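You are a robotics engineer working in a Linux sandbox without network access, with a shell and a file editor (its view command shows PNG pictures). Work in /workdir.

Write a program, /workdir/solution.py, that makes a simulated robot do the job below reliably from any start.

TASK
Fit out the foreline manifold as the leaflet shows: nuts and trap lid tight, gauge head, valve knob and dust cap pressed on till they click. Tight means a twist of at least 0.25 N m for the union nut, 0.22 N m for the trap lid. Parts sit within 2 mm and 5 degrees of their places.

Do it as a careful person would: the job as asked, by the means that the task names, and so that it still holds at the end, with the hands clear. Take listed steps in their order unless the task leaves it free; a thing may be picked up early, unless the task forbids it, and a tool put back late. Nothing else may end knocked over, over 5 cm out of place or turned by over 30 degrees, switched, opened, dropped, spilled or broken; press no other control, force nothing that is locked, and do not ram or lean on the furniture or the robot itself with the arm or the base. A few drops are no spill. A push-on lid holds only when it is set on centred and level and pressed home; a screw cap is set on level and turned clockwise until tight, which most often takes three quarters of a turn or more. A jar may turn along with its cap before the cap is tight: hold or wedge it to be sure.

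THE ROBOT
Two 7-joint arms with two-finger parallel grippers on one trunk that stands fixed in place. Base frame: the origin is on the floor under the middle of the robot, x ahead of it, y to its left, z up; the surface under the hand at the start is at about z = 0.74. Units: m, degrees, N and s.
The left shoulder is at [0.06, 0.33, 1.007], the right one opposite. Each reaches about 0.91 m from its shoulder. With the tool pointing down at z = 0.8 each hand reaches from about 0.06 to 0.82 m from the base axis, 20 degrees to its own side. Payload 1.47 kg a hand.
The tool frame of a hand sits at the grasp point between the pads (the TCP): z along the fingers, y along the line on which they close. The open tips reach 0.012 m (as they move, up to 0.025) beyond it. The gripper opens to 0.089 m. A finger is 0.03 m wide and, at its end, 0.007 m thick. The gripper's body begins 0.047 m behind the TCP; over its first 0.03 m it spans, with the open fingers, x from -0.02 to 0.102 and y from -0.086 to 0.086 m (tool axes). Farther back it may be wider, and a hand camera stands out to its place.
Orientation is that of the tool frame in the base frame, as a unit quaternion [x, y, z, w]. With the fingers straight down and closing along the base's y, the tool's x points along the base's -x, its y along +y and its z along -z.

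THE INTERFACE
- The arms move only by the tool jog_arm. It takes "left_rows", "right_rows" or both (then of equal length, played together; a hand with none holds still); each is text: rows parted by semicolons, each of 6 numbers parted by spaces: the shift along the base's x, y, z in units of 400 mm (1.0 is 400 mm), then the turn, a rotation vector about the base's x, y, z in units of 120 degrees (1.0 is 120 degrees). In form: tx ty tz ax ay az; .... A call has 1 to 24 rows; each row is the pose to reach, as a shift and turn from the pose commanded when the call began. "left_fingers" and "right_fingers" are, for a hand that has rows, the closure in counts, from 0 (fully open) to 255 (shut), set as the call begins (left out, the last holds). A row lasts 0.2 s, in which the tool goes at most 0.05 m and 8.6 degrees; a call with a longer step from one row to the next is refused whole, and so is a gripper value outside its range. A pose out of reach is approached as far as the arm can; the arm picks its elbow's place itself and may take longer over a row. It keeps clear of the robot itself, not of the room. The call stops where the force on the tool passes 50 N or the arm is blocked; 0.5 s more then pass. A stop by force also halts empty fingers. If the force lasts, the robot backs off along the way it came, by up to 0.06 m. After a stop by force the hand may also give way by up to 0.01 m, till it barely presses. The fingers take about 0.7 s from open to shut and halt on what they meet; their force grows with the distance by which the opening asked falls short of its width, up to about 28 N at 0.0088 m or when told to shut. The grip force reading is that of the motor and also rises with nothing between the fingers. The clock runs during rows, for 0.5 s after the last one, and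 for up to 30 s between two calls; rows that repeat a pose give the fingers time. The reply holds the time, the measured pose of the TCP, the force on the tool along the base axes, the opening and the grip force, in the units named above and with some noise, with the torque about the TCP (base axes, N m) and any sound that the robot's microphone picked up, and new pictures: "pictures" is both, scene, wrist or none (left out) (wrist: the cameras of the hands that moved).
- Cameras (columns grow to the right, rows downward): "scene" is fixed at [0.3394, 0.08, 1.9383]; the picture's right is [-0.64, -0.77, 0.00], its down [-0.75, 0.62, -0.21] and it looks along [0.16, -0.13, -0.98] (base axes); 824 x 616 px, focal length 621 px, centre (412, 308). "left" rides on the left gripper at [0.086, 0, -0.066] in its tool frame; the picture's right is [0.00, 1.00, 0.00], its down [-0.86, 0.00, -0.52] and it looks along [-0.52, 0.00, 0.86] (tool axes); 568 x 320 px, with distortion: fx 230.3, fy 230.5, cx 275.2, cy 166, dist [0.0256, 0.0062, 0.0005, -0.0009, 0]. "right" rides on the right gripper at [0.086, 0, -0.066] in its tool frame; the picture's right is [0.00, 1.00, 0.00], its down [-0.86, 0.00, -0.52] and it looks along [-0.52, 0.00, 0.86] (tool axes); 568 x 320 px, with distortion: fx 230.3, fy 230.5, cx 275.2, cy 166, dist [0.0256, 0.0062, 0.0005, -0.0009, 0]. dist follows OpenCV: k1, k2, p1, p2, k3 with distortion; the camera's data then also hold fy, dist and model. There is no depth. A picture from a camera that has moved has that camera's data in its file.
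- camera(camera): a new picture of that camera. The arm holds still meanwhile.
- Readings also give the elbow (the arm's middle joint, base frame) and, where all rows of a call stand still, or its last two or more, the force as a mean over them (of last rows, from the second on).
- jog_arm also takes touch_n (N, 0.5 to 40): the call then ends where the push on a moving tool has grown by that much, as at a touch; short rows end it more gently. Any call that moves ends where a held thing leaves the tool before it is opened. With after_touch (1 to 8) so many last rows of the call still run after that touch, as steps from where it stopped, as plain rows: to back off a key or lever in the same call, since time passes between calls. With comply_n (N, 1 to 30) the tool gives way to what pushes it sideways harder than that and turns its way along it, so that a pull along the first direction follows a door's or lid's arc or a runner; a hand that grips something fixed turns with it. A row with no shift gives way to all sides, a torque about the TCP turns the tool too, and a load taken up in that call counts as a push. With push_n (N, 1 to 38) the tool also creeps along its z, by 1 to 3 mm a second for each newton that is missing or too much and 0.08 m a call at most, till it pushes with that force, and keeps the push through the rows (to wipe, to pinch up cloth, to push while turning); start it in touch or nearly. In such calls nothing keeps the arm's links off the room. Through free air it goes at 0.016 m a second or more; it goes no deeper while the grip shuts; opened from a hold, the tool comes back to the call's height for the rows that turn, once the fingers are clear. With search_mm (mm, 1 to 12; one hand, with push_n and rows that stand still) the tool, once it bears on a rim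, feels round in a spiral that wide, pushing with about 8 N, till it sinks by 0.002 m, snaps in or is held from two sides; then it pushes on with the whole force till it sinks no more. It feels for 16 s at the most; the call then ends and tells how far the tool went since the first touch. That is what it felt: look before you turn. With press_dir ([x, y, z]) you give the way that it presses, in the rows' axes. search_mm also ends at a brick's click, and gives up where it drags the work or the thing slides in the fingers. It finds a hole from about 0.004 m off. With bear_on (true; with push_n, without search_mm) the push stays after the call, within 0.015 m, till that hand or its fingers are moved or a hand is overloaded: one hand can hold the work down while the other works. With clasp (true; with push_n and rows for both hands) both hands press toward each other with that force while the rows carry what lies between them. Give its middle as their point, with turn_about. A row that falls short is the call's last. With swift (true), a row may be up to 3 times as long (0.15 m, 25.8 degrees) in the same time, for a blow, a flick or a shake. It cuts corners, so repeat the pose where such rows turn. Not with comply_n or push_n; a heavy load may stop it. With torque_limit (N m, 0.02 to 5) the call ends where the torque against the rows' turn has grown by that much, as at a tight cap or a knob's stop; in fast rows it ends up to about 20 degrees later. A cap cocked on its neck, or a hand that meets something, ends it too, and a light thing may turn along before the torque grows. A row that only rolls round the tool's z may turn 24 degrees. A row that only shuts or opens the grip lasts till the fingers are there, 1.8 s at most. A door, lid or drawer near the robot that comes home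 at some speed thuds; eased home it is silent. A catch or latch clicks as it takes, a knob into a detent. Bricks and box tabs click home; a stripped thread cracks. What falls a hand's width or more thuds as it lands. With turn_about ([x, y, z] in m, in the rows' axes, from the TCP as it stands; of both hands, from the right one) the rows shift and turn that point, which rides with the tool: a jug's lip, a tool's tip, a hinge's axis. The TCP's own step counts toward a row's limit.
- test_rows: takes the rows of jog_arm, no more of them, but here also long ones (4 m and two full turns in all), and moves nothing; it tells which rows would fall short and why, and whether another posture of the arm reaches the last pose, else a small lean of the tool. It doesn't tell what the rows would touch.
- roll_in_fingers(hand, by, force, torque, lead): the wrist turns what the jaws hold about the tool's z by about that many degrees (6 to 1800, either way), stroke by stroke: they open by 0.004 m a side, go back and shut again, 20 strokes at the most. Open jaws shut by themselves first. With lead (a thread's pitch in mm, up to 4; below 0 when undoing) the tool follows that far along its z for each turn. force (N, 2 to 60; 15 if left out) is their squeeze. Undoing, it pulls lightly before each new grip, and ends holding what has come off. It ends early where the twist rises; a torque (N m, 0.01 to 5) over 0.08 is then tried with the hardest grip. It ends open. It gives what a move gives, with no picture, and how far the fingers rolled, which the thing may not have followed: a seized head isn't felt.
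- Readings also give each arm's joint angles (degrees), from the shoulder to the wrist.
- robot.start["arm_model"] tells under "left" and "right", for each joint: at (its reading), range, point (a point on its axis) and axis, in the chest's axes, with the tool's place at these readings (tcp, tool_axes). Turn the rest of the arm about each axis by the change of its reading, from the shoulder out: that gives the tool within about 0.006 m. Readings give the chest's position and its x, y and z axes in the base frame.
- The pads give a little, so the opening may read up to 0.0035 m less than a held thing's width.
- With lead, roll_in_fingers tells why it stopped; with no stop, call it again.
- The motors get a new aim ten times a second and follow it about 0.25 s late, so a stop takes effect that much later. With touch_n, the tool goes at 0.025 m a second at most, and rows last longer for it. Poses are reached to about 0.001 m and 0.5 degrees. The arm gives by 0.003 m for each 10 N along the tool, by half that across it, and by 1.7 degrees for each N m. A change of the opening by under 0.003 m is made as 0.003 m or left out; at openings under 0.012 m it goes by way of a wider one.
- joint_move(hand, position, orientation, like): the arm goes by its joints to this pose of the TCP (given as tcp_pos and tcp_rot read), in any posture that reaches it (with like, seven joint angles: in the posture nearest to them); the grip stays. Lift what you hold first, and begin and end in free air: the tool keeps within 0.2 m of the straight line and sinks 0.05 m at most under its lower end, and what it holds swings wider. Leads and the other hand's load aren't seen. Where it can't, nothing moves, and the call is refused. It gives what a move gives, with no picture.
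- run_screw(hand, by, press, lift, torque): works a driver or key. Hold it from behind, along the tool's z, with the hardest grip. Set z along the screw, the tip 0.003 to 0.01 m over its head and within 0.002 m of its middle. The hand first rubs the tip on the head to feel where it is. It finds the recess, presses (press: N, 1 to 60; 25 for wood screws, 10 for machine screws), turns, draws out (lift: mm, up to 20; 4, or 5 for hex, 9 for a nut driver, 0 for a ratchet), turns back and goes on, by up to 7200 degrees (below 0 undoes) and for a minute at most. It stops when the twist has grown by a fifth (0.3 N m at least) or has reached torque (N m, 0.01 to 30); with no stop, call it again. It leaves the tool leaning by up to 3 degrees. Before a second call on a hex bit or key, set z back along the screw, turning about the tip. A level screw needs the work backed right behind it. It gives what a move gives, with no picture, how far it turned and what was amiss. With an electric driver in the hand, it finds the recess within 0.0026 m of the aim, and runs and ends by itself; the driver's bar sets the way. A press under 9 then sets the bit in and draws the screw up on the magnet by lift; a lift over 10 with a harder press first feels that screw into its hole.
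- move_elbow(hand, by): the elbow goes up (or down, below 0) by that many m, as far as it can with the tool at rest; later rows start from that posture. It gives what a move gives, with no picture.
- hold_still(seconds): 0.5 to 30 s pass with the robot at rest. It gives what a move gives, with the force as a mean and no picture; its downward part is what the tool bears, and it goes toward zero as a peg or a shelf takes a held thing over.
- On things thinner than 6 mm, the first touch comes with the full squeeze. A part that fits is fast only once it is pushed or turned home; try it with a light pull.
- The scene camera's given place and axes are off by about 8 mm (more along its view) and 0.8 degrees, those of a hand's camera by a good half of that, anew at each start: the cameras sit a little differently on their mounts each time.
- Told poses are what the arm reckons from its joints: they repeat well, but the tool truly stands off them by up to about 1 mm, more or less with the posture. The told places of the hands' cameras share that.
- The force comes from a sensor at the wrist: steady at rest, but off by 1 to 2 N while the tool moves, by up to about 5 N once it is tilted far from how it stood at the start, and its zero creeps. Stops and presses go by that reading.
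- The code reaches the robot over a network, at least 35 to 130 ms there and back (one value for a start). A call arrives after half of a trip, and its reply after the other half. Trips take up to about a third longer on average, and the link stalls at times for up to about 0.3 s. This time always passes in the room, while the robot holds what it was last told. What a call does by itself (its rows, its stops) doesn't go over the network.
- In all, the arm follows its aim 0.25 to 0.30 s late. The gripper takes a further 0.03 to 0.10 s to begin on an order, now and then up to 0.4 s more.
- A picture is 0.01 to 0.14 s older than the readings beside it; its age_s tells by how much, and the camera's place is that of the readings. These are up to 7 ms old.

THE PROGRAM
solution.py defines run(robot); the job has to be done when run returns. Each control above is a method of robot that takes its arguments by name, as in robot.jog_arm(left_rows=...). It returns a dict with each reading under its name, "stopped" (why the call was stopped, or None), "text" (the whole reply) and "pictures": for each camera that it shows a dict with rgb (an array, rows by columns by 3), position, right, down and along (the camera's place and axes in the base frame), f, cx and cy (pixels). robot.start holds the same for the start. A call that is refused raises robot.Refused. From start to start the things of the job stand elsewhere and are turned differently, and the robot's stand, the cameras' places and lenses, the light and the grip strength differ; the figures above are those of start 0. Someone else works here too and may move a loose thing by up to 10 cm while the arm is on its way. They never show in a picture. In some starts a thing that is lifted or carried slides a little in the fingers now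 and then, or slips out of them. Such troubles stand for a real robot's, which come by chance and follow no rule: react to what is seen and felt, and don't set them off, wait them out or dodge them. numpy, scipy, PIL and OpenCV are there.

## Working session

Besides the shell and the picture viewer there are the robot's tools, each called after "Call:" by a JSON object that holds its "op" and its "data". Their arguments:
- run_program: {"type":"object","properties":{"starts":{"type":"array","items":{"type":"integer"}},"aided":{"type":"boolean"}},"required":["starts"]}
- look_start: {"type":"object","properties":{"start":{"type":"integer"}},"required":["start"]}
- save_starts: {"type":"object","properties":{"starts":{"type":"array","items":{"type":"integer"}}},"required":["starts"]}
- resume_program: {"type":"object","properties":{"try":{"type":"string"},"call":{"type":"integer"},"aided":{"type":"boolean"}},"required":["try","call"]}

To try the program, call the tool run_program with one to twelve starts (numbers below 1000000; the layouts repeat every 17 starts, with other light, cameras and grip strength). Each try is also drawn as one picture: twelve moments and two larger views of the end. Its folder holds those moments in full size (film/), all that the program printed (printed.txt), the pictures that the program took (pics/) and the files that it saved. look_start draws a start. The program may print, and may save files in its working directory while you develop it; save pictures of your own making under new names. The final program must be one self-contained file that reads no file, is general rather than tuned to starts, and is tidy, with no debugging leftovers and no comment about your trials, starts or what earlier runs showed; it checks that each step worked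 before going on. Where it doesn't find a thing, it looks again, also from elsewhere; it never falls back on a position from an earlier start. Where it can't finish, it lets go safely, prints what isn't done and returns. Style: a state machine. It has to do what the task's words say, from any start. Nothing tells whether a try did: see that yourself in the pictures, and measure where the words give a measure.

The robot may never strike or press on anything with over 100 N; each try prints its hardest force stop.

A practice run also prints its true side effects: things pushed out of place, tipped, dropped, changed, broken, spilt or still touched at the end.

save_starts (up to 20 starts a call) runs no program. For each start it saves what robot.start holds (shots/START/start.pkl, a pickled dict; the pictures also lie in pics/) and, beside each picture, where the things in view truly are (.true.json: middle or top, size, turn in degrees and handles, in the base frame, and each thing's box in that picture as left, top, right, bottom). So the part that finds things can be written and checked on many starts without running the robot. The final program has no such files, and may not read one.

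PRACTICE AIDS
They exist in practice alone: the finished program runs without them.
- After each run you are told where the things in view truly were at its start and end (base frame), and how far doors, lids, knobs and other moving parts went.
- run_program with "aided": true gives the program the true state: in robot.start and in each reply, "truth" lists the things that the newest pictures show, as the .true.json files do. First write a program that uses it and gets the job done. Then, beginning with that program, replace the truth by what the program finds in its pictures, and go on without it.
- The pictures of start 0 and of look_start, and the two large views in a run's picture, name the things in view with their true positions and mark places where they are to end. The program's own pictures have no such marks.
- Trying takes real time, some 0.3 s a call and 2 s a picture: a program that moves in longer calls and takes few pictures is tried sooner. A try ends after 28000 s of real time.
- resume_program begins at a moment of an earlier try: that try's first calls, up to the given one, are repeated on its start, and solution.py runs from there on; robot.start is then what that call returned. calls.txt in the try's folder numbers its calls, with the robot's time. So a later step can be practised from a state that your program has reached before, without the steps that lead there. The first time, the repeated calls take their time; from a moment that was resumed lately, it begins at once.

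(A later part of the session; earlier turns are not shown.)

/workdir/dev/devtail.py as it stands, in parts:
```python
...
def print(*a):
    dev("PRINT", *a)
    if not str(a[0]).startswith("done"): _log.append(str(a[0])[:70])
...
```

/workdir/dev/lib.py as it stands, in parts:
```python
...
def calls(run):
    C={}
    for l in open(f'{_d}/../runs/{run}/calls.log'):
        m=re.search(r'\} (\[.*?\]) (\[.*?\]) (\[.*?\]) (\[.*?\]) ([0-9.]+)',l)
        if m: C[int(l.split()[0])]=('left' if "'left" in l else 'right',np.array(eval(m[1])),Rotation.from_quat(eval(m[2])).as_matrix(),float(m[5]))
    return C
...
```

```bash
cd /workdir/dev; cat lib.py; cat u1.py; cat p2.py; cat pv.py tr.py
```

```text
import glob,os,pickle,json,sys,time
dev=checkpoint=sabotage=lambda *a:None
_d=os.path.dirname(os.path.abspath(__file__))
for _f in sorted(glob.glob(_d+'/src/*.py')): exec(compile(open(_f).read(),_f,'exec'))
from PIL import Image, ImageDraw
np.set_printoptions(precision=4,suppress=True,linewidth=200)
def overlay(view,bodies,centre=None,half=45,scale=4,others=(),text=''):
    c=view.project(bodies[0].middle if centre is None else centre); x0,y0=int(c[0]-half),int(c[1]-half)
    im=Image.fromarray(view.rgb.astype(np.uint8)).crop((x0,y0,x0+2*half,y0+2*half)).resize((int(2*half*scale),)*2,Image.BICUBIC); D=ImageDraw.Draw(im)
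    for b in bodies:
        p,_=b.edges(view.eye,2.5*view.pixel_size(b.middle)); p=p[view.sees(p,[o for o in list(others)+list(bodies) if o is not b])]
        for u,v in (view.project(p)-[x0,y0]+0.5)*scale: D.rectangle([u-0.5,v-0.5,u+0.5,v+0.5],fill=(255,0,255))
    D.text((2,2),text,fill=(255,255,0)); return im
def sheet(ims,cols,out='/tmp/a.png',size=None):
    if size: ims=[i.resize((size,size)) for i in ims]
    w,h=ims[0].size; W=Image.new('RGB',(w*cols,h*((len(ims)+cols-1)//cols)))
    for i,im in enumerate(ims): W.paste(im,(i%cols*w,i//cols*h))
    W.save(out)
def logview(l,h='right',c=None):
    q=l[1]; return View(l[2][h],c,finger_blocks(np.array(q[h+'_tcp_pos']),Rotation.from_quat(q[h+'_tcp_rot']).as_matrix(),q[h+'_grip_width'],0.0015))
NAMES={'small centring ring':'small ring','large centring ring':'large ring'}
def truth_bodies(things):
    return [Body(NAMES.get(t['name'],t['name']),np.array(list(t['centre'][:2])+[0.74])) for t in things if NAMES.get(t['name'],t['name']) in SHAPES]
def shot(s,cam):
    d=pickle.load(open(f'{_d}/../shots/{s}/start.pkl','rb')); th=json.load(open(f'{_d}/../shots/{s}/pics/000_{cam}.true.json'))['things']
    return d,th

def arm_blocks(q,h):
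    p=np.array(q[h+'_tcp_pos']); A=Rotation.from_quat(q[h+'_tcp_rot']).as_matrix(); sh=np.array([0.06,0.33 if h=='left' else -0.33,1.007]); el=np.array(q[h+'_elbow']); w=p-0.26*A[:,2]
    return [box_between(sh-UP*0.2,sh,0.075),box_between(sh,el,0.085),box_between(el,w,0.11),Block(p,A,(-0.06,-0.095,-0.3),(0.125,0.095,0.02))]
def shotview(s,cam,C=None):
    d,th=shot(s,cam); c=None if C is None else C[s,cam][0]
    if cam=='scene': scr=arm_blocks(d,'left')+arm_blocks(d,'right')
    else: scr=finger_blocks(np.array(d[cam+'_tcp_pos']),Rotation.from_quat(d[cam+'_tcp_rot']).as_matrix(),d[cam+'_grip_width'],0.0015)+arm_blocks(d,'left' if cam=='right' else 'right')
    return View(d['pictures'][cam],c,scr),truth_bodies(th)
def layout(k):
    m=Manifold(*pickle.load(open(_d+'/man.pkl','rb'))[k%17]); l=Leaflet(*pickle.load(open(_d+'/leaf.pkl','rb'))[k%17])
    def zone(p):
        q=(p-m.origin)@level_axes(m.angle); return (q[...,0]>-0.3)&(q[...,0]<0.33)&(np.abs(q[...,1])<0.55)
    return m,l,zone,m.blocks()+l.blocks()+[box_round(m.socket(p)) for p in PORTS]

def runpics(run):
    """call number -> picture file, for camera calls"""
    calls=[int(l.split()[0]) for l in open(f'{_d}/../runs/{run}/calls.log') if l.split()[2]=='camera' or "'pictures'" in l]
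    fs=[f for f in sorted(glob.glob(f'{_d}/../runs/{run}/pics/*.png'),key=lambda f:int(os.path.basename(f).split('_')[0])) if not os.path.basename(f).startswith('000_')]
    return dict(zip(calls,fs[-len(calls):] if len(fs)>len(calls) else fs))
def runview(run,call,c=None,screens=()):
    f=runpics(run)[call]; p=json.load(open(f[:-4]+'.json')); p['rgb']=np.array(Image.open(f).convert('RGB')); return View(p,c,screens)
import re
def runpose(run,call,h):
    """last reading of a hand at or before a call: position, axes, opening"""
    out=None
    for l in open(f'{_d}/../runs/{run}/calls.log'):
        if int(l.split()[0])>call: break
        if h+'_rows' in l:
            m=re.search(r'\} (\[.*?\]) (\[.*?\]) (\[.*?\]) (\[.*?\]) ([0-9.]+)',l)
            out=np.array(eval(m[1])),Rotation.from_quat(eval(m[2])).as_matrix(),float(m[5])
    return out
import ast,io
def loadckpt(run,n=None):
    ns=sorted(int(f.split('_')[-1][:-4]) for f in glob.glob(f'{_d}/../runs/{run}/ckpt_*.pkl')); n=ns[-1] if n is None else max([k for k in ns if k<=n] or ns[:1])
    class U(pickle.Unpickler):
        def persistent_load(s,k): return None if k in('ROBOT','NONE') else globals()[k]
        def find_class(s,m,name): return globals()[name] if name in globals() and isinstance(globals()[name],type) else super().find_class(m,name)
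    return U(open(f'{_d}/../runs/{run}/ckpt_{n}.pkl','rb')).load()
def table(run):
    return {int(l.split(' ',1)[0]):ast.literal_eval(l.split(' ',1)[1]) for l in open(f'{_d}/../runs/{run}/truth.log')}
def calls(run):
    C={}
    for l in open(f'{_d}/../runs/{run}/calls.log'):
        m=re.search(r'\} (\[.*?\]) (\[.*?\]) (\[.*?\]) (\[.*?\]) ([0-9.]+)',l)
        if m: C[int(l.split()[0])]=('left' if "'left" in l else 'right',np.array(eval(m[1])),Rotation.from_quat(eval(m[2])).as_matrix(),float(m[5]))
    return C
def armview(run,n,job,C,P=None):
    h,p,A,w=C[n]; arm=[a for a in job.arms if a.side==h][0]; f=(P or runpics(run))[n]
    q=json.load(open(f[:-4]+'.json')); q['rgb']=np.array(Image.open(f).convert('RGB'))
    q['position']=p+A@CAMERA
    return View(q,arm.correction,finger_blocks(p,A,w,1.2*MM))
from lib import *
def getview(run,n,job,C,P):
    if 'scene' in P[n]:
        q=json.load(open(P[n][:-4]+'.json')); q['rgb']=np.array(Image.open(P[n]).convert('RGB')); return View(q,job.scene_correction)
    return armview(run,n,job,C,P)
def mkbench(job,v): return Bench(v,job.in_zone,job.manifold.blocks()+job.leaflet.blocks()+[box_round(b) for b in job.built()])
if __name__=='__main__':
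    run,kind=sys.argv[1:3]; spot=np.array([float(sys.argv[3]),float(sys.argv[4]),BENCH]); lean=int(sys.argv[5]); C,P=calls(run),runpics(run); ims=[]
    for n in map(int,sys.argv[6:]):
        job=loadckpt(run,n); v=getview(run,n,job,C,P); B=mkbench(job,v); pl=disc_grid(spot,0.03,4*MM); odd=B.odd_places(pl)
        G=sorted(B.guesses(pl,kind,lean),key=lambda g:-g[0])[:4]; S=[B.sighting(g[1]) for g in G]
        print(n,len(odd),'nearest odd',min([apart(o,spot) for o in odd],default=9),[(round(g[0],2),round(bearing(s.body.axis)),((s.body.middle-spot)[:2]*1e3).round(0).tolist(),round(s.colours,2),round(s.edges,2),round(s.share,2)) for g,s in zip(G,S)])
        if S: s=max(S,key=lambda s:s.worth); ims.append(overlay(v,[s.body],half=int(0.045/v.pixel_size(spot)),scale=6,text=str(n)))
    sheet(ims,4,size=300)
from p1 import *
import copy
rng=np.random.default_rng(int(sys.argv[1])); STEP={k:s for s,k,p in LEAFLET_STEPS}; res=[]
for k in range(int(sys.argv[1])%2,17,2):
    base=mkjob(k); out=[]
    for kind in rng.choice([q for q in HOLDS if 'ring' not in q],4,replace=False):
        job=mkjob(k); t0=time.time()
        for t in job.tasks:
            if t.step<STEP[kind]:
                t.body=job.on_port(t,FITS[t.kind].home); t.done=True; job.loose=[s for s in job.loose if s.body.kind!=t.kind]
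        task=[t for t in job.tasks if t.kind==kind][0]; old=[s for s in job.loose if s.body.kind==kind][0]; job.loose.remove(old)
        lean=rng.choice([r for r in SHAPES[kind].rests if r<180 or kind in('union nut','trap lid','gauge head','valve knob','dust cap')])
        while True:
            b=resting(kind,old.body.base+np.append(heading(rng.uniform(0,360))*rng.uniform(0.01,0.09),0),lean,rng.uniform(0,360))
            if job.terrain().clearance(b.edges(b.middle+UP,0.004)[0])>1*MM: break
        log=[]
        for it in range(8):
            job.loose.append(Sighting(b,1,0.7,1))
            if b.upright: break
            job.task=task; opts=[(job.price(g),task,g,True) for g in job.onward_grips(task,b,job.terrain(b))]
            if not any(o[0]<18 for o in opts): opts+=job.relays(task,b)
            if not opts: log.append('NOGRIP r%.2f'%min(apart(a.shoulder,b.middle) for a in job.arms)); break
            g=job.grip=min(opts,key=lambda o:o[0])[2]; arm=job.arm=g.arm; setpose(arm,g.pose); arm.take_up(b); job.loose=job.loose_but(b)
            if g.then: pose=g.then; log.append('T%d>%d'%(g.pose.tilt,g.then.tilt))
            else:
                try: pose=job.free_pose(); log.append('R%d'%g.pose.tilt)
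                except Trouble: log.append('NOROOM'); break
            b=settled(pose.holding(arm.load)); arm.load=None; setpose(arm,pose)
        res.append(b.upright); out.append('%s%d:%s%s %.0fs'%(kind.split()[1],lean,','.join(log),'' if b.upright else ' !!',time.time()-t0))
    print(k,' | '.join(out),flush=True)
print(np.mean(res))
from lib import *
run=sys.argv[1]; P=runpics(run); ims=[]
for a in sys.argv[2:]:
    n=max(k for k in P if k<=int(a)); im=Image.open(P[n]).convert('RGB').resize((568,320)); ImageDraw.Draw(im).text((3,3),str(n),fill=(255,255,0)); ims.append(im)
sheet(ims,2)
from lib import *
run,a,b=sys.argv[1],int(sys.argv[2]),int(sys.argv[3]); T=table(run); last=None
for n in sorted(T):
    if a<=n<=b:
        cur=[(t[0].split()[-1],*t[1],t[2]) for t in T[n] if any(k in t[0] for k in sys.argv[4:])]
        new=[c for c in cur if last is None or c not in last]
        if new: print(n,new)
        last=cur
```

```bash
cd /workdir/dev; python - <<'E'
import re,numpy as np,glob
for d in sorted(glob.glob('/workdir/runs/01[689]_start*')):
    last={}
    for l in open(d+'/calls.log'):
        m=re.findall(r'\[([-\d., ]+)\]',l)
        m=[[float(x) for x in a.split(',')] for a in m if a.strip()]
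        j=[a for a in m if len(a)==7]
        if j:
            side='left' if 'left' in l.split('}')[0] else 'right'; sh=np.array([0.06,0.33 if side=='left' else -0.33])
            p=np.array(m[0]); aim=np.degrees(np.arctan2(*(p[:2]-sh)[::-1])); r=np.hypot(*(p[:2]-sh)); el=np.array(m[5]) if len(m)>5 else None
            e=(el[:2]-sh)@[-np.sin(np.radians(aim)),np.cos(np.radians(aim))]
            cur=(l.split()[0],l.split()[2],'r%.2f z%.2f aim%.0f e%.3f'%(r,p[2],aim,e),j[0][:3],j[0][6])
            if side in last and (abs(j[0][2])>90)!=(abs(last[side][3][2])>90): print(d[-11:],side[0],*last[side],'->',*cur)
            last[side]=cur
E
```

```text
/016_start0 l 137 jog_arm r0.27 z1.08 aim55 e-0.052 [-70.8, -41.7, 10.3] -57.9 -> 159 jog_arm r0.45 z0.88 aim-9 e-0.075 [-95.7, -16.1, 102.3] -5.4
/016_start0 l 178 move_elbow r0.27 z1.08 aim55 e0.217 [-170.8, 58.2, 144.9] 128.1 -> 239 jog_arm r0.59 z0.94 aim-7 e0.165 [-55.3, 44.9, 81.1] 37.6
/016_start0 r 414 jog_arm r0.72 z0.87 aim14 e-0.040 [-0.6, 58.8, 31.7] 10.2 -> 415 jog_arm r0.46 z0.93 aim0 e-0.077 [-88.6, 16.0, 93.1] -115.5
/016_start0 r 416 jog_arm r0.46 z0.93 aim-0 e-0.077 [-88.6, 16.1, 93.1] -115.5 -> 417 jog_arm r0.50 z0.93 aim-24 e-0.090 [-89.3, 21.4, 72.5] -113.0
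/016_start1 r 921 jog_arm r0.27 z1.08 aim-55 e-0.031 [-45.6, -41.4, -6.4] -85.5 -> 923 jog_arm r0.54 z0.88 aim56 e0.163 [-64.5, -46.2, 104.7] -11.0
/016_start1 r 1090 jog_arm r0.41 z0.77 aim39 e0.094 [-81.9, -21.8, 123.8] -74.3 -> 1091 jog_arm r0.41 z0.89 aim39 e0.069 [-32.6, -14.7, 69.8] -63.7
016_start14 l 2 jog_arm r0.27 z1.08 aim55 e0.083 [-29.7, -43.1, -16.5] -76.9 -> 61 jog_arm r0.73 z0.90 aim-49 e-0.159 [-83.7, -55.3, 123.2] 37.1
016_start14 l 65 jog_arm r0.80 z0.89 aim-51 e-0.111 [-97.8, -74.2, 120.2] 58.2 -> 66 jog_arm r0.24 z1.05 aim29 e-0.064 [-44.3, -52.7, 12.6] 51.3
016_start14 l 67 jog_arm r0.27 z1.08 aim55 e-0.014 [-58.8, -40.7, 2.6] 58.2 -> 74 jog_arm r0.65 z0.92 aim-47 e-0.180 [-72.8, -49.1, 113.3] 50.8
016_start14 l 78 jog_arm r0.80 z0.89 aim-51 e-0.111 [-97.9, -75.0, 119.1] 58.1 -> 79 jog_arm r0.24 z1.05 aim29 e-0.061 [-43.6, -52.6, 12.0] 52.7
016_start14 l 80 jog_arm r0.27 z1.08 aim55 e-0.007 [-56.7, -40.9, 1.5] 60.2 -> 88 jog_arm r0.65 z0.92 aim-47 e-0.176 [-73.4, -48.0, 114.3] 52.2
016_start14 l 94 jog_arm r0.80 z0.89 aim-51 e-0.112 [-97.6, -73.9, 120.5] 57.9 -> 95 jog_arm r0.24 z1.05 aim29 e-0.056 [-42.6, -52.1, 11.4] 54.0
/016_start3 r 414 jog_arm r0.27 z1.08 aim-55 e-0.024 [-47.9, -41.0, -4.8] -26.0 -> 541 jog_arm r0.66 z0.88 aim52 e0.103 [-95.0, -56.3, 121.1] 58.3
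/016_start3 r 591 jog_arm r0.61 z0.88 aim21 e0.136 [-114.0, -51.0, 114.4] 29.8 -> 592 jog_arm r0.27 z1.08 aim-55 e0.101 [-85.6, -44.6, 19.3] 12.9
/016_start3 r 592 jog_arm r0.27 z1.08 aim-55 e0.101 [-85.6, -44.6, 19.3] 12.9 -> 611 jog_arm r0.68 z0.88 aim51 e0.103 [-97.7, -73.1, 97.1] 85.8
/016_start3 r 620 jog_arm r0.68 z0.89 aim51 e0.102 [-98.1, -73.7, 95.9] 85.8 -> 621 jog_arm r0.58 z0.89 aim14 e0.193 [-111.7, -69.6, 89.4] 66.8
/016_start3 r 621 jog_arm r0.58 z0.89 aim14 e0.193 [-111.7, -69.6, 89.4] 66.8 -> 622 move_elbow r0.58 z0.89 aim14 e0.053 [-140.8, -28.5, 149.2] 93.1
/016_start3 r 643 jog_arm r0.53 z0.89 aim36 e-0.226 [-27.1, 73.1, 96.3] -67.9 -> 644 move_elbow r0.53 z0.89 aim36 e-0.033 [13.2, 18.2, 25.0] -103.6
/016_start3 l 641 jog_arm r0.27 z1.08 aim55 e-0.008 [-57.3, -40.6, 1.7] 39.8 -> 697 jog_arm r0.60 z0.88 aim-51 e-0.135 [-83.3, -48.2, 115.3] 83.8
/016_start3 l 705 jog_arm r0.28 z0.98 aim-22 e0.242 [-91.0, 63.8, 133.8] 55.0 -> 706 jog_arm r0.60 z0.88 aim-50 e0.171 [-0.3, 62.7, 81.1] -36.8
/016_start3 l 759 move_elbow r0.27 z1.08 aim55 e0.037 [-43.7, -41.2, -7.4] -28.6 -> 842 jog_arm r0.68 z0.88 aim-51 e-0.078 [-103.9, -59.7, 126.9] 62.2
/016_start9 r 85 move_elbow r0.27 z1.08 aim-55 e-0.003 [-53.9, -40.8, -0.5] 68.2 -> 262 jog_arm r0.67 z0.89 aim55 e0.085 [-97.2, -55.4, 127.8] 91.5
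/016_start9 r 361 move_elbow r0.27 z1.08 aim-55 e-0.215 [-171.4, 57.6, 144.7] 127.4 -> 484 jog_arm r0.46 z0.88 aim16 e-0.193 [-61.2, 45.4, 89.1] 56.1
/016_start9 l 736 jog_arm r0.65 z0.88 aim-37 e0.100 [4.6, 52.1, 53.2] -68.6 -> 737 jog_arm r0.39 z0.88 aim11 e0.102 [-118.3, 21.6, 109.2] -49.4
/016_start9 l 737 jog_arm r0.39 z0.88 aim11 e0.102 [-118.3, 21.6, 109.2] -49.4 -> 738 jog_arm r0.39 z0.82 aim11 e0.070 [-99.2, 13.5, 87.2] -54.4
/016_start9 l 739 jog_arm r0.39 z0.82 aim11 e0.069 [-99.3, 13.5, 87.3] -54.3 -> 740 jog_arm r0.39 z0.82 aim11 e0.067 [-103.9, 13.0, 92.0] -53.7
/016_start9 l 740 jog_arm r0.39 z0.82 aim11 e0.067 [-103.9, 13.0, 92.0] -53.7 -> 741 jog_arm r0.39 z0.76 aim11 e0.095 [-73.9, 20.7, 59.3] -43.1
/016_start9 l 745 jog_arm r0.39 z0.77 aim11 e0.090 [-76.8, 19.0, 62.3] -45.6 -> 746 jog_arm r0.39 z0.83 aim11 e0.057 [-109.4, 11.2, 97.9] -56.7
/016_start9 r 823 jog_arm r0.43 z0.83 aim32 e-0.068 [-36.7, 14.7, 68.6] -34.3 -> 824 jog_arm r0.43 z0.89 aim32 e-0.038 [-66.5, 7.8, 99.3] -42.1
/016_start9 l 845 jog_arm r0.27 z0.99 aim-18 e0.250 [-95.5, 67.4, 136.1] 55.3 -> 846 jog_arm r0.57 z0.88 aim-50 e0.193 [-7.1, 64.3, 86.1] -44.1
018_start17 l 352 jog_arm r0.27 z1.08 aim55 e-0.079 [-78.8, -43.3, 15.3] 20.8 -> 354 jog_arm r0.67 z0.93 aim-35 e-0.094 [-114.6, -63.9, 106.0] 108.1
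018_start17 l 355 jog_arm r0.67 z0.93 aim-35 e-0.095 [-114.5, -63.8, 105.9] 108.0 -> 356 jog_arm r0.27 z1.08 aim55 e-0.118 [-90.6, -45.5, 22.3] 70.7
018_start17 l 434 jog_arm r0.27 z1.08 aim55 e0.002 [-54.6, -40.7, -0.3] -89.9 -> 436 jog_arm r0.67 z0.93 aim-35 e-0.084 [-116.8, -59.7, 115.5] 50.4
018_start17 l 437 jog_arm r0.67 z0.93 aim-35 e-0.085 [-116.8, -59.6, 115.5] 50.3 -> 438 jog_arm r0.27 z1.08 aim55 e-0.097 [-84.6, -43.9, 18.8] 34.3
018_start17 l 455 jog_arm r0.27 z1.08 aim55 e-0.108 [-87.4, -45.0, 20.6] 68.7 -> 459 jog_arm r0.46 z0.93 aim-8 e-0.064 [-86.2, -13.4, 90.1] 58.2
018_start17 l 460 jog_arm r0.46 z0.93 aim-8 e-0.065 [-86.3, -13.5, 90.1] 58.2 -> 461 jog_arm r0.27 z1.08 aim55 e-0.078 [-78.8, -42.9, 15.2] 45.4
/018_start2 l 380 jog_arm r0.50 z0.89 aim-21 e0.173 [-48.4, 42.4, 81.9] -32.6 -> 381 jog_arm r0.29 z0.88 aim-38 e0.231 [-77.1, 57.8, 119.1] -58.3
/018_start2 l 432 jog_arm r0.53 z0.88 aim-29 e-0.102 [-100.1, -29.4, 122.0] -31.7 -> 433 jog_arm r0.30 z0.88 aim0 e-0.157 [-50.9, -41.6, 50.4] 20.2
/018_start8 r 473 jog_arm r0.42 z0.85 aim30 e-0.088 [-54.7, 17.8, 85.5] -41.4 -> 474 jog_arm r0.22 z0.85 aim24 e-0.179 [-116.6, 59.8, 134.0] -35.5
/018_start8 r 611 jog_arm r0.46 z0.89 aim38 e-0.186 [-42.5, 42.7, 91.5] -17.6 -> 612 move_elbow r0.46 z0.89 aim38 e-0.067 [-38.8, 14.3, 79.2] -38.7
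019_start20 r 194 jog_arm r0.27 z1.08 aim-55 e0.004 [-56.0, -40.8, 0.6] -90.5 -> 198 jog_arm r0.67 z0.89 aim44 e0.079 [-110.3, -57.1, 128.1] -37.6
019_start20 r 344 move_elbow r0.27 z1.08 aim-55 e-0.203 [-175.2, 55.6, 146.1] 124.9 -> 346 jog_arm r0.62 z0.93 aim9 e-0.104 [-28.6, 45.5, 58.2] 90.6
019_start20 r 347 jog_arm r0.62 z0.93 aim9 e-0.104 [-28.7, 45.5, 58.3] 90.6 -> 348 jog_arm r0.42 z0.93 aim14 e-0.117 [-90.1, 25.1, 109.6] 91.3
019_start20 r 356 jog_arm r0.62 z0.93 aim-9 e0.099 [-152.9, -44.7, 123.9] 50.1 -> 357 jog_arm r0.42 z0.93 aim-14 e0.093 [-85.2, -20.4, 66.8] 53.2
019_start20 r 459 jog_arm r0.27 z1.08 aim-55 e0.042 [-68.0, -41.3, 8.5] -96.9 -> 470 jog_arm r0.62 z0.93 aim9 e0.119 [-130.4, -51.0, 113.4] 46.1
019_start20 r 481 move_elbow r0.27 z1.08 aim-55 e-0.215 [-171.1, 57.6, 144.7] 122.8 -> 485 jog_arm r0.62 z0.93 aim-9 e-0.114 [-48.7, 49.0, 63.4] 92.8
019_start22 r 370 jog_arm r0.27 z1.08 aim-55 e0.049 [-69.9, -41.7, 9.7] 73.8 -> 372 jog_arm r0.67 z0.93 aim26 e0.066 [-130.6, -55.8, 128.2] 114.3
019_start22 r 377 jog_arm r0.62 z0.93 aim9 e0.107 [-132.8, -46.8, 120.4] 108.9 -> 378 jog_arm r0.27 z1.08 aim-55 e0.086 [-81.2, -43.3, 16.8] 76.2
019_start24 l 209 jog_arm r0.27 z1.08 aim55 e-0.046 [-69.0, -41.7, 9.1] -48.5 -> 485 jog_arm r0.69 z0.88 aim-46 e-0.069 [-110.9, -62.3, 124.9] -17.0
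019_start24 r 484 jog_arm r0.27 z1.08 aim-55 e0.060 [-73.4, -42.3, 11.9] -59.9 -> 552 jog_arm r0.58 z0.88 aim34 e0.134 [-97.7, -43.9, 115.7] -35.8
019_start24 r 601 jog_arm r0.63 z0.88 aim11 e0.132 [-127.6, -55.9, 112.9] 34.1 -> 602 jog_arm r0.27 z1.08 aim-55 e0.133 [-94.8, -47.2, 24.6] 11.4
019_start26 l 523 jog_arm r0.27 z1.08 aim55 e-0.003 [-56.2, -40.9, 0.5] -50.4 -> 592 jog_arm r0.57 z0.88 aim-49 e-0.120 [-84.9, -39.8, 120.5] -23.1
019_start27 r 1 jog_arm r0.27 z1.08 aim-55 e-0.236 [15.7, -62.0, -37.2] -47.5 -> 4 jog_arm r0.63 z0.93 aim14 e-0.097 [159.9, -47.1, -123.9] -89.9
019_start27 r 10 jog_arm r0.68 z0.86 aim26 e-0.102 [175.3, -78.8, -91.0] 117.6 -> 11 jog_arm r0.63 z0.97 aim14 e-0.133 [154.2, -69.7, -83.7] 139.2
019_start27 r 11 jog_arm r0.63 z0.97 aim14 e-0.133 [154.2, -69.7, -83.7] 139.2 -> 12 move_elbow r0.63 z0.97 aim14 e-0.058 [169.7, -38.6, -142.0] 121.7
019_start27 r 19 jog_arm r0.68 z0.87 aim26 e-0.101 [175.4, -77.6, -92.1] -69.3 -> 20 jog_arm r0.63 z0.95 aim14 e-0.141 [152.9, -71.2, -84.4] -79.7
019_start27 r 20 jog_arm r0.63 z0.95 aim14 e-0.141 [152.9, -71.2, -84.4] -79.7 -> 21 move_elbow r0.63 z0.95 aim14 e-0.056 [170.8, -37.9, -145.2] -98.6
019_start27 r 27 jog_arm r0.68 z0.87 aim26 e-0.099 [175.7, -78.2, -91.6] 117.2 -> 28 jog_arm r0.63 z0.93 aim14 e-0.147 [151.6, -72.0, -86.2] 140.8
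019_start27 r 28 jog_arm r0.63 z0.93 aim14 e-0.147 [151.6, -72.0, -86.2] 140.8 -> 29 move_elbow r0.63 z0.93 aim14 e-0.063 [168.9, -39.3, -142.9] 122.6
019_start27 r 36 jog_arm r0.68 z0.86 aim26 e-0.104 [174.9, -77.9, -92.9] -68.4 -> 37 jog_arm r0.63 z0.97 aim14 e-0.132 [154.3, -68.3, -85.6] -81.0
019_start27 r 37 jog_arm r0.63 z0.97 aim14 e-0.132 [154.3, -68.3, -85.6] -81.0 -> 38 move_elbow r0.63 z0.97 aim14 e-0.049 [173.1, -37.6, -147.4] -100.1
019_start27 r 44 jog_arm r0.68 z0.87 aim26 e-0.100 [175.3, -77.2, -92.8] 117.1 -> 45 jog_arm r0.63 z0.95 aim14 e-0.138 [153.0, -69.2, -87.4] 139.6
019_start27 r 45 jog_arm r0.63 z0.95 aim14 e-0.138 [153.0, -69.2, -87.4] 139.6 -> 46 move_elbow r0.63 z0.95 aim14 e-0.061 [169.1, -39.0, -142.1] 122.4
019_start27 r 53 jog_arm r0.68 z0.87 aim26 e-0.100 [175.6, -78.4, -91.4] -69.2 -> 54 jog_arm r0.63 z0.93 aim14 e-0.147 [151.9, -73.2, -84.5] -79.0
019_start27 r 54 jog_arm r0.63 z0.93 aim14 e-0.147 [151.9, -73.2, -84.5] -79.0 -> 55 move_elbow r0.63 z0.93 aim14 e-0.054 [171.6, -37.9, -147.4] -99.1
019_start27 r 62 jog_arm r0.68 z0.87 aim26 e-0.101 [175.3, -78.1, -91.1] 117.1 -> 63 jog_arm r0.27 z1.08 aim-55 e-0.273 [48.2, -84.4, -35.6] 157.7
019_start28 r 601 jog_arm r0.27 z1.08 aim-55 e0.004 [-56.4, -40.7, 0.9] -31.7 -> 668 jog_arm r0.69 z0.88 aim53 e0.064 [-105.3, -59.0, 131.8] -15.6
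019_start28 r 716 jog_arm r0.60 z0.89 aim18 e0.140 [-114.8, -49.8, 113.1] 27.2 -> 717 jog_arm r0.27 z1.08 aim-55 e0.108 [-87.7, -44.8, 20.7] 9.7
019_start28 l 667 jog_arm r0.27 z1.08 aim55 e-0.071 [-76.5, -42.7, 13.9] -79.1 -> 718 jog_arm r0.55 z0.88 aim-43 e-0.144 [-82.3, -42.0, 111.2] -87.5
019_start28 r 717 jog_arm r0.27 z1.08 aim-55 e0.108 [-87.7, -44.8, 20.7] 9.7 -> 791 jog_arm r0.48 z0.88 aim12 e0.086 [-103.0, -20.0, 111.2] -17.1
019_start28 l 790 move_elbow r0.27 z1.08 aim55 e0.214 [-171.4, 57.6, 144.7] -41.7 -> 829 jog_arm r0.64 z0.88 aim22 e0.085 [-52.0, 45.1, 44.5] 57.2
```

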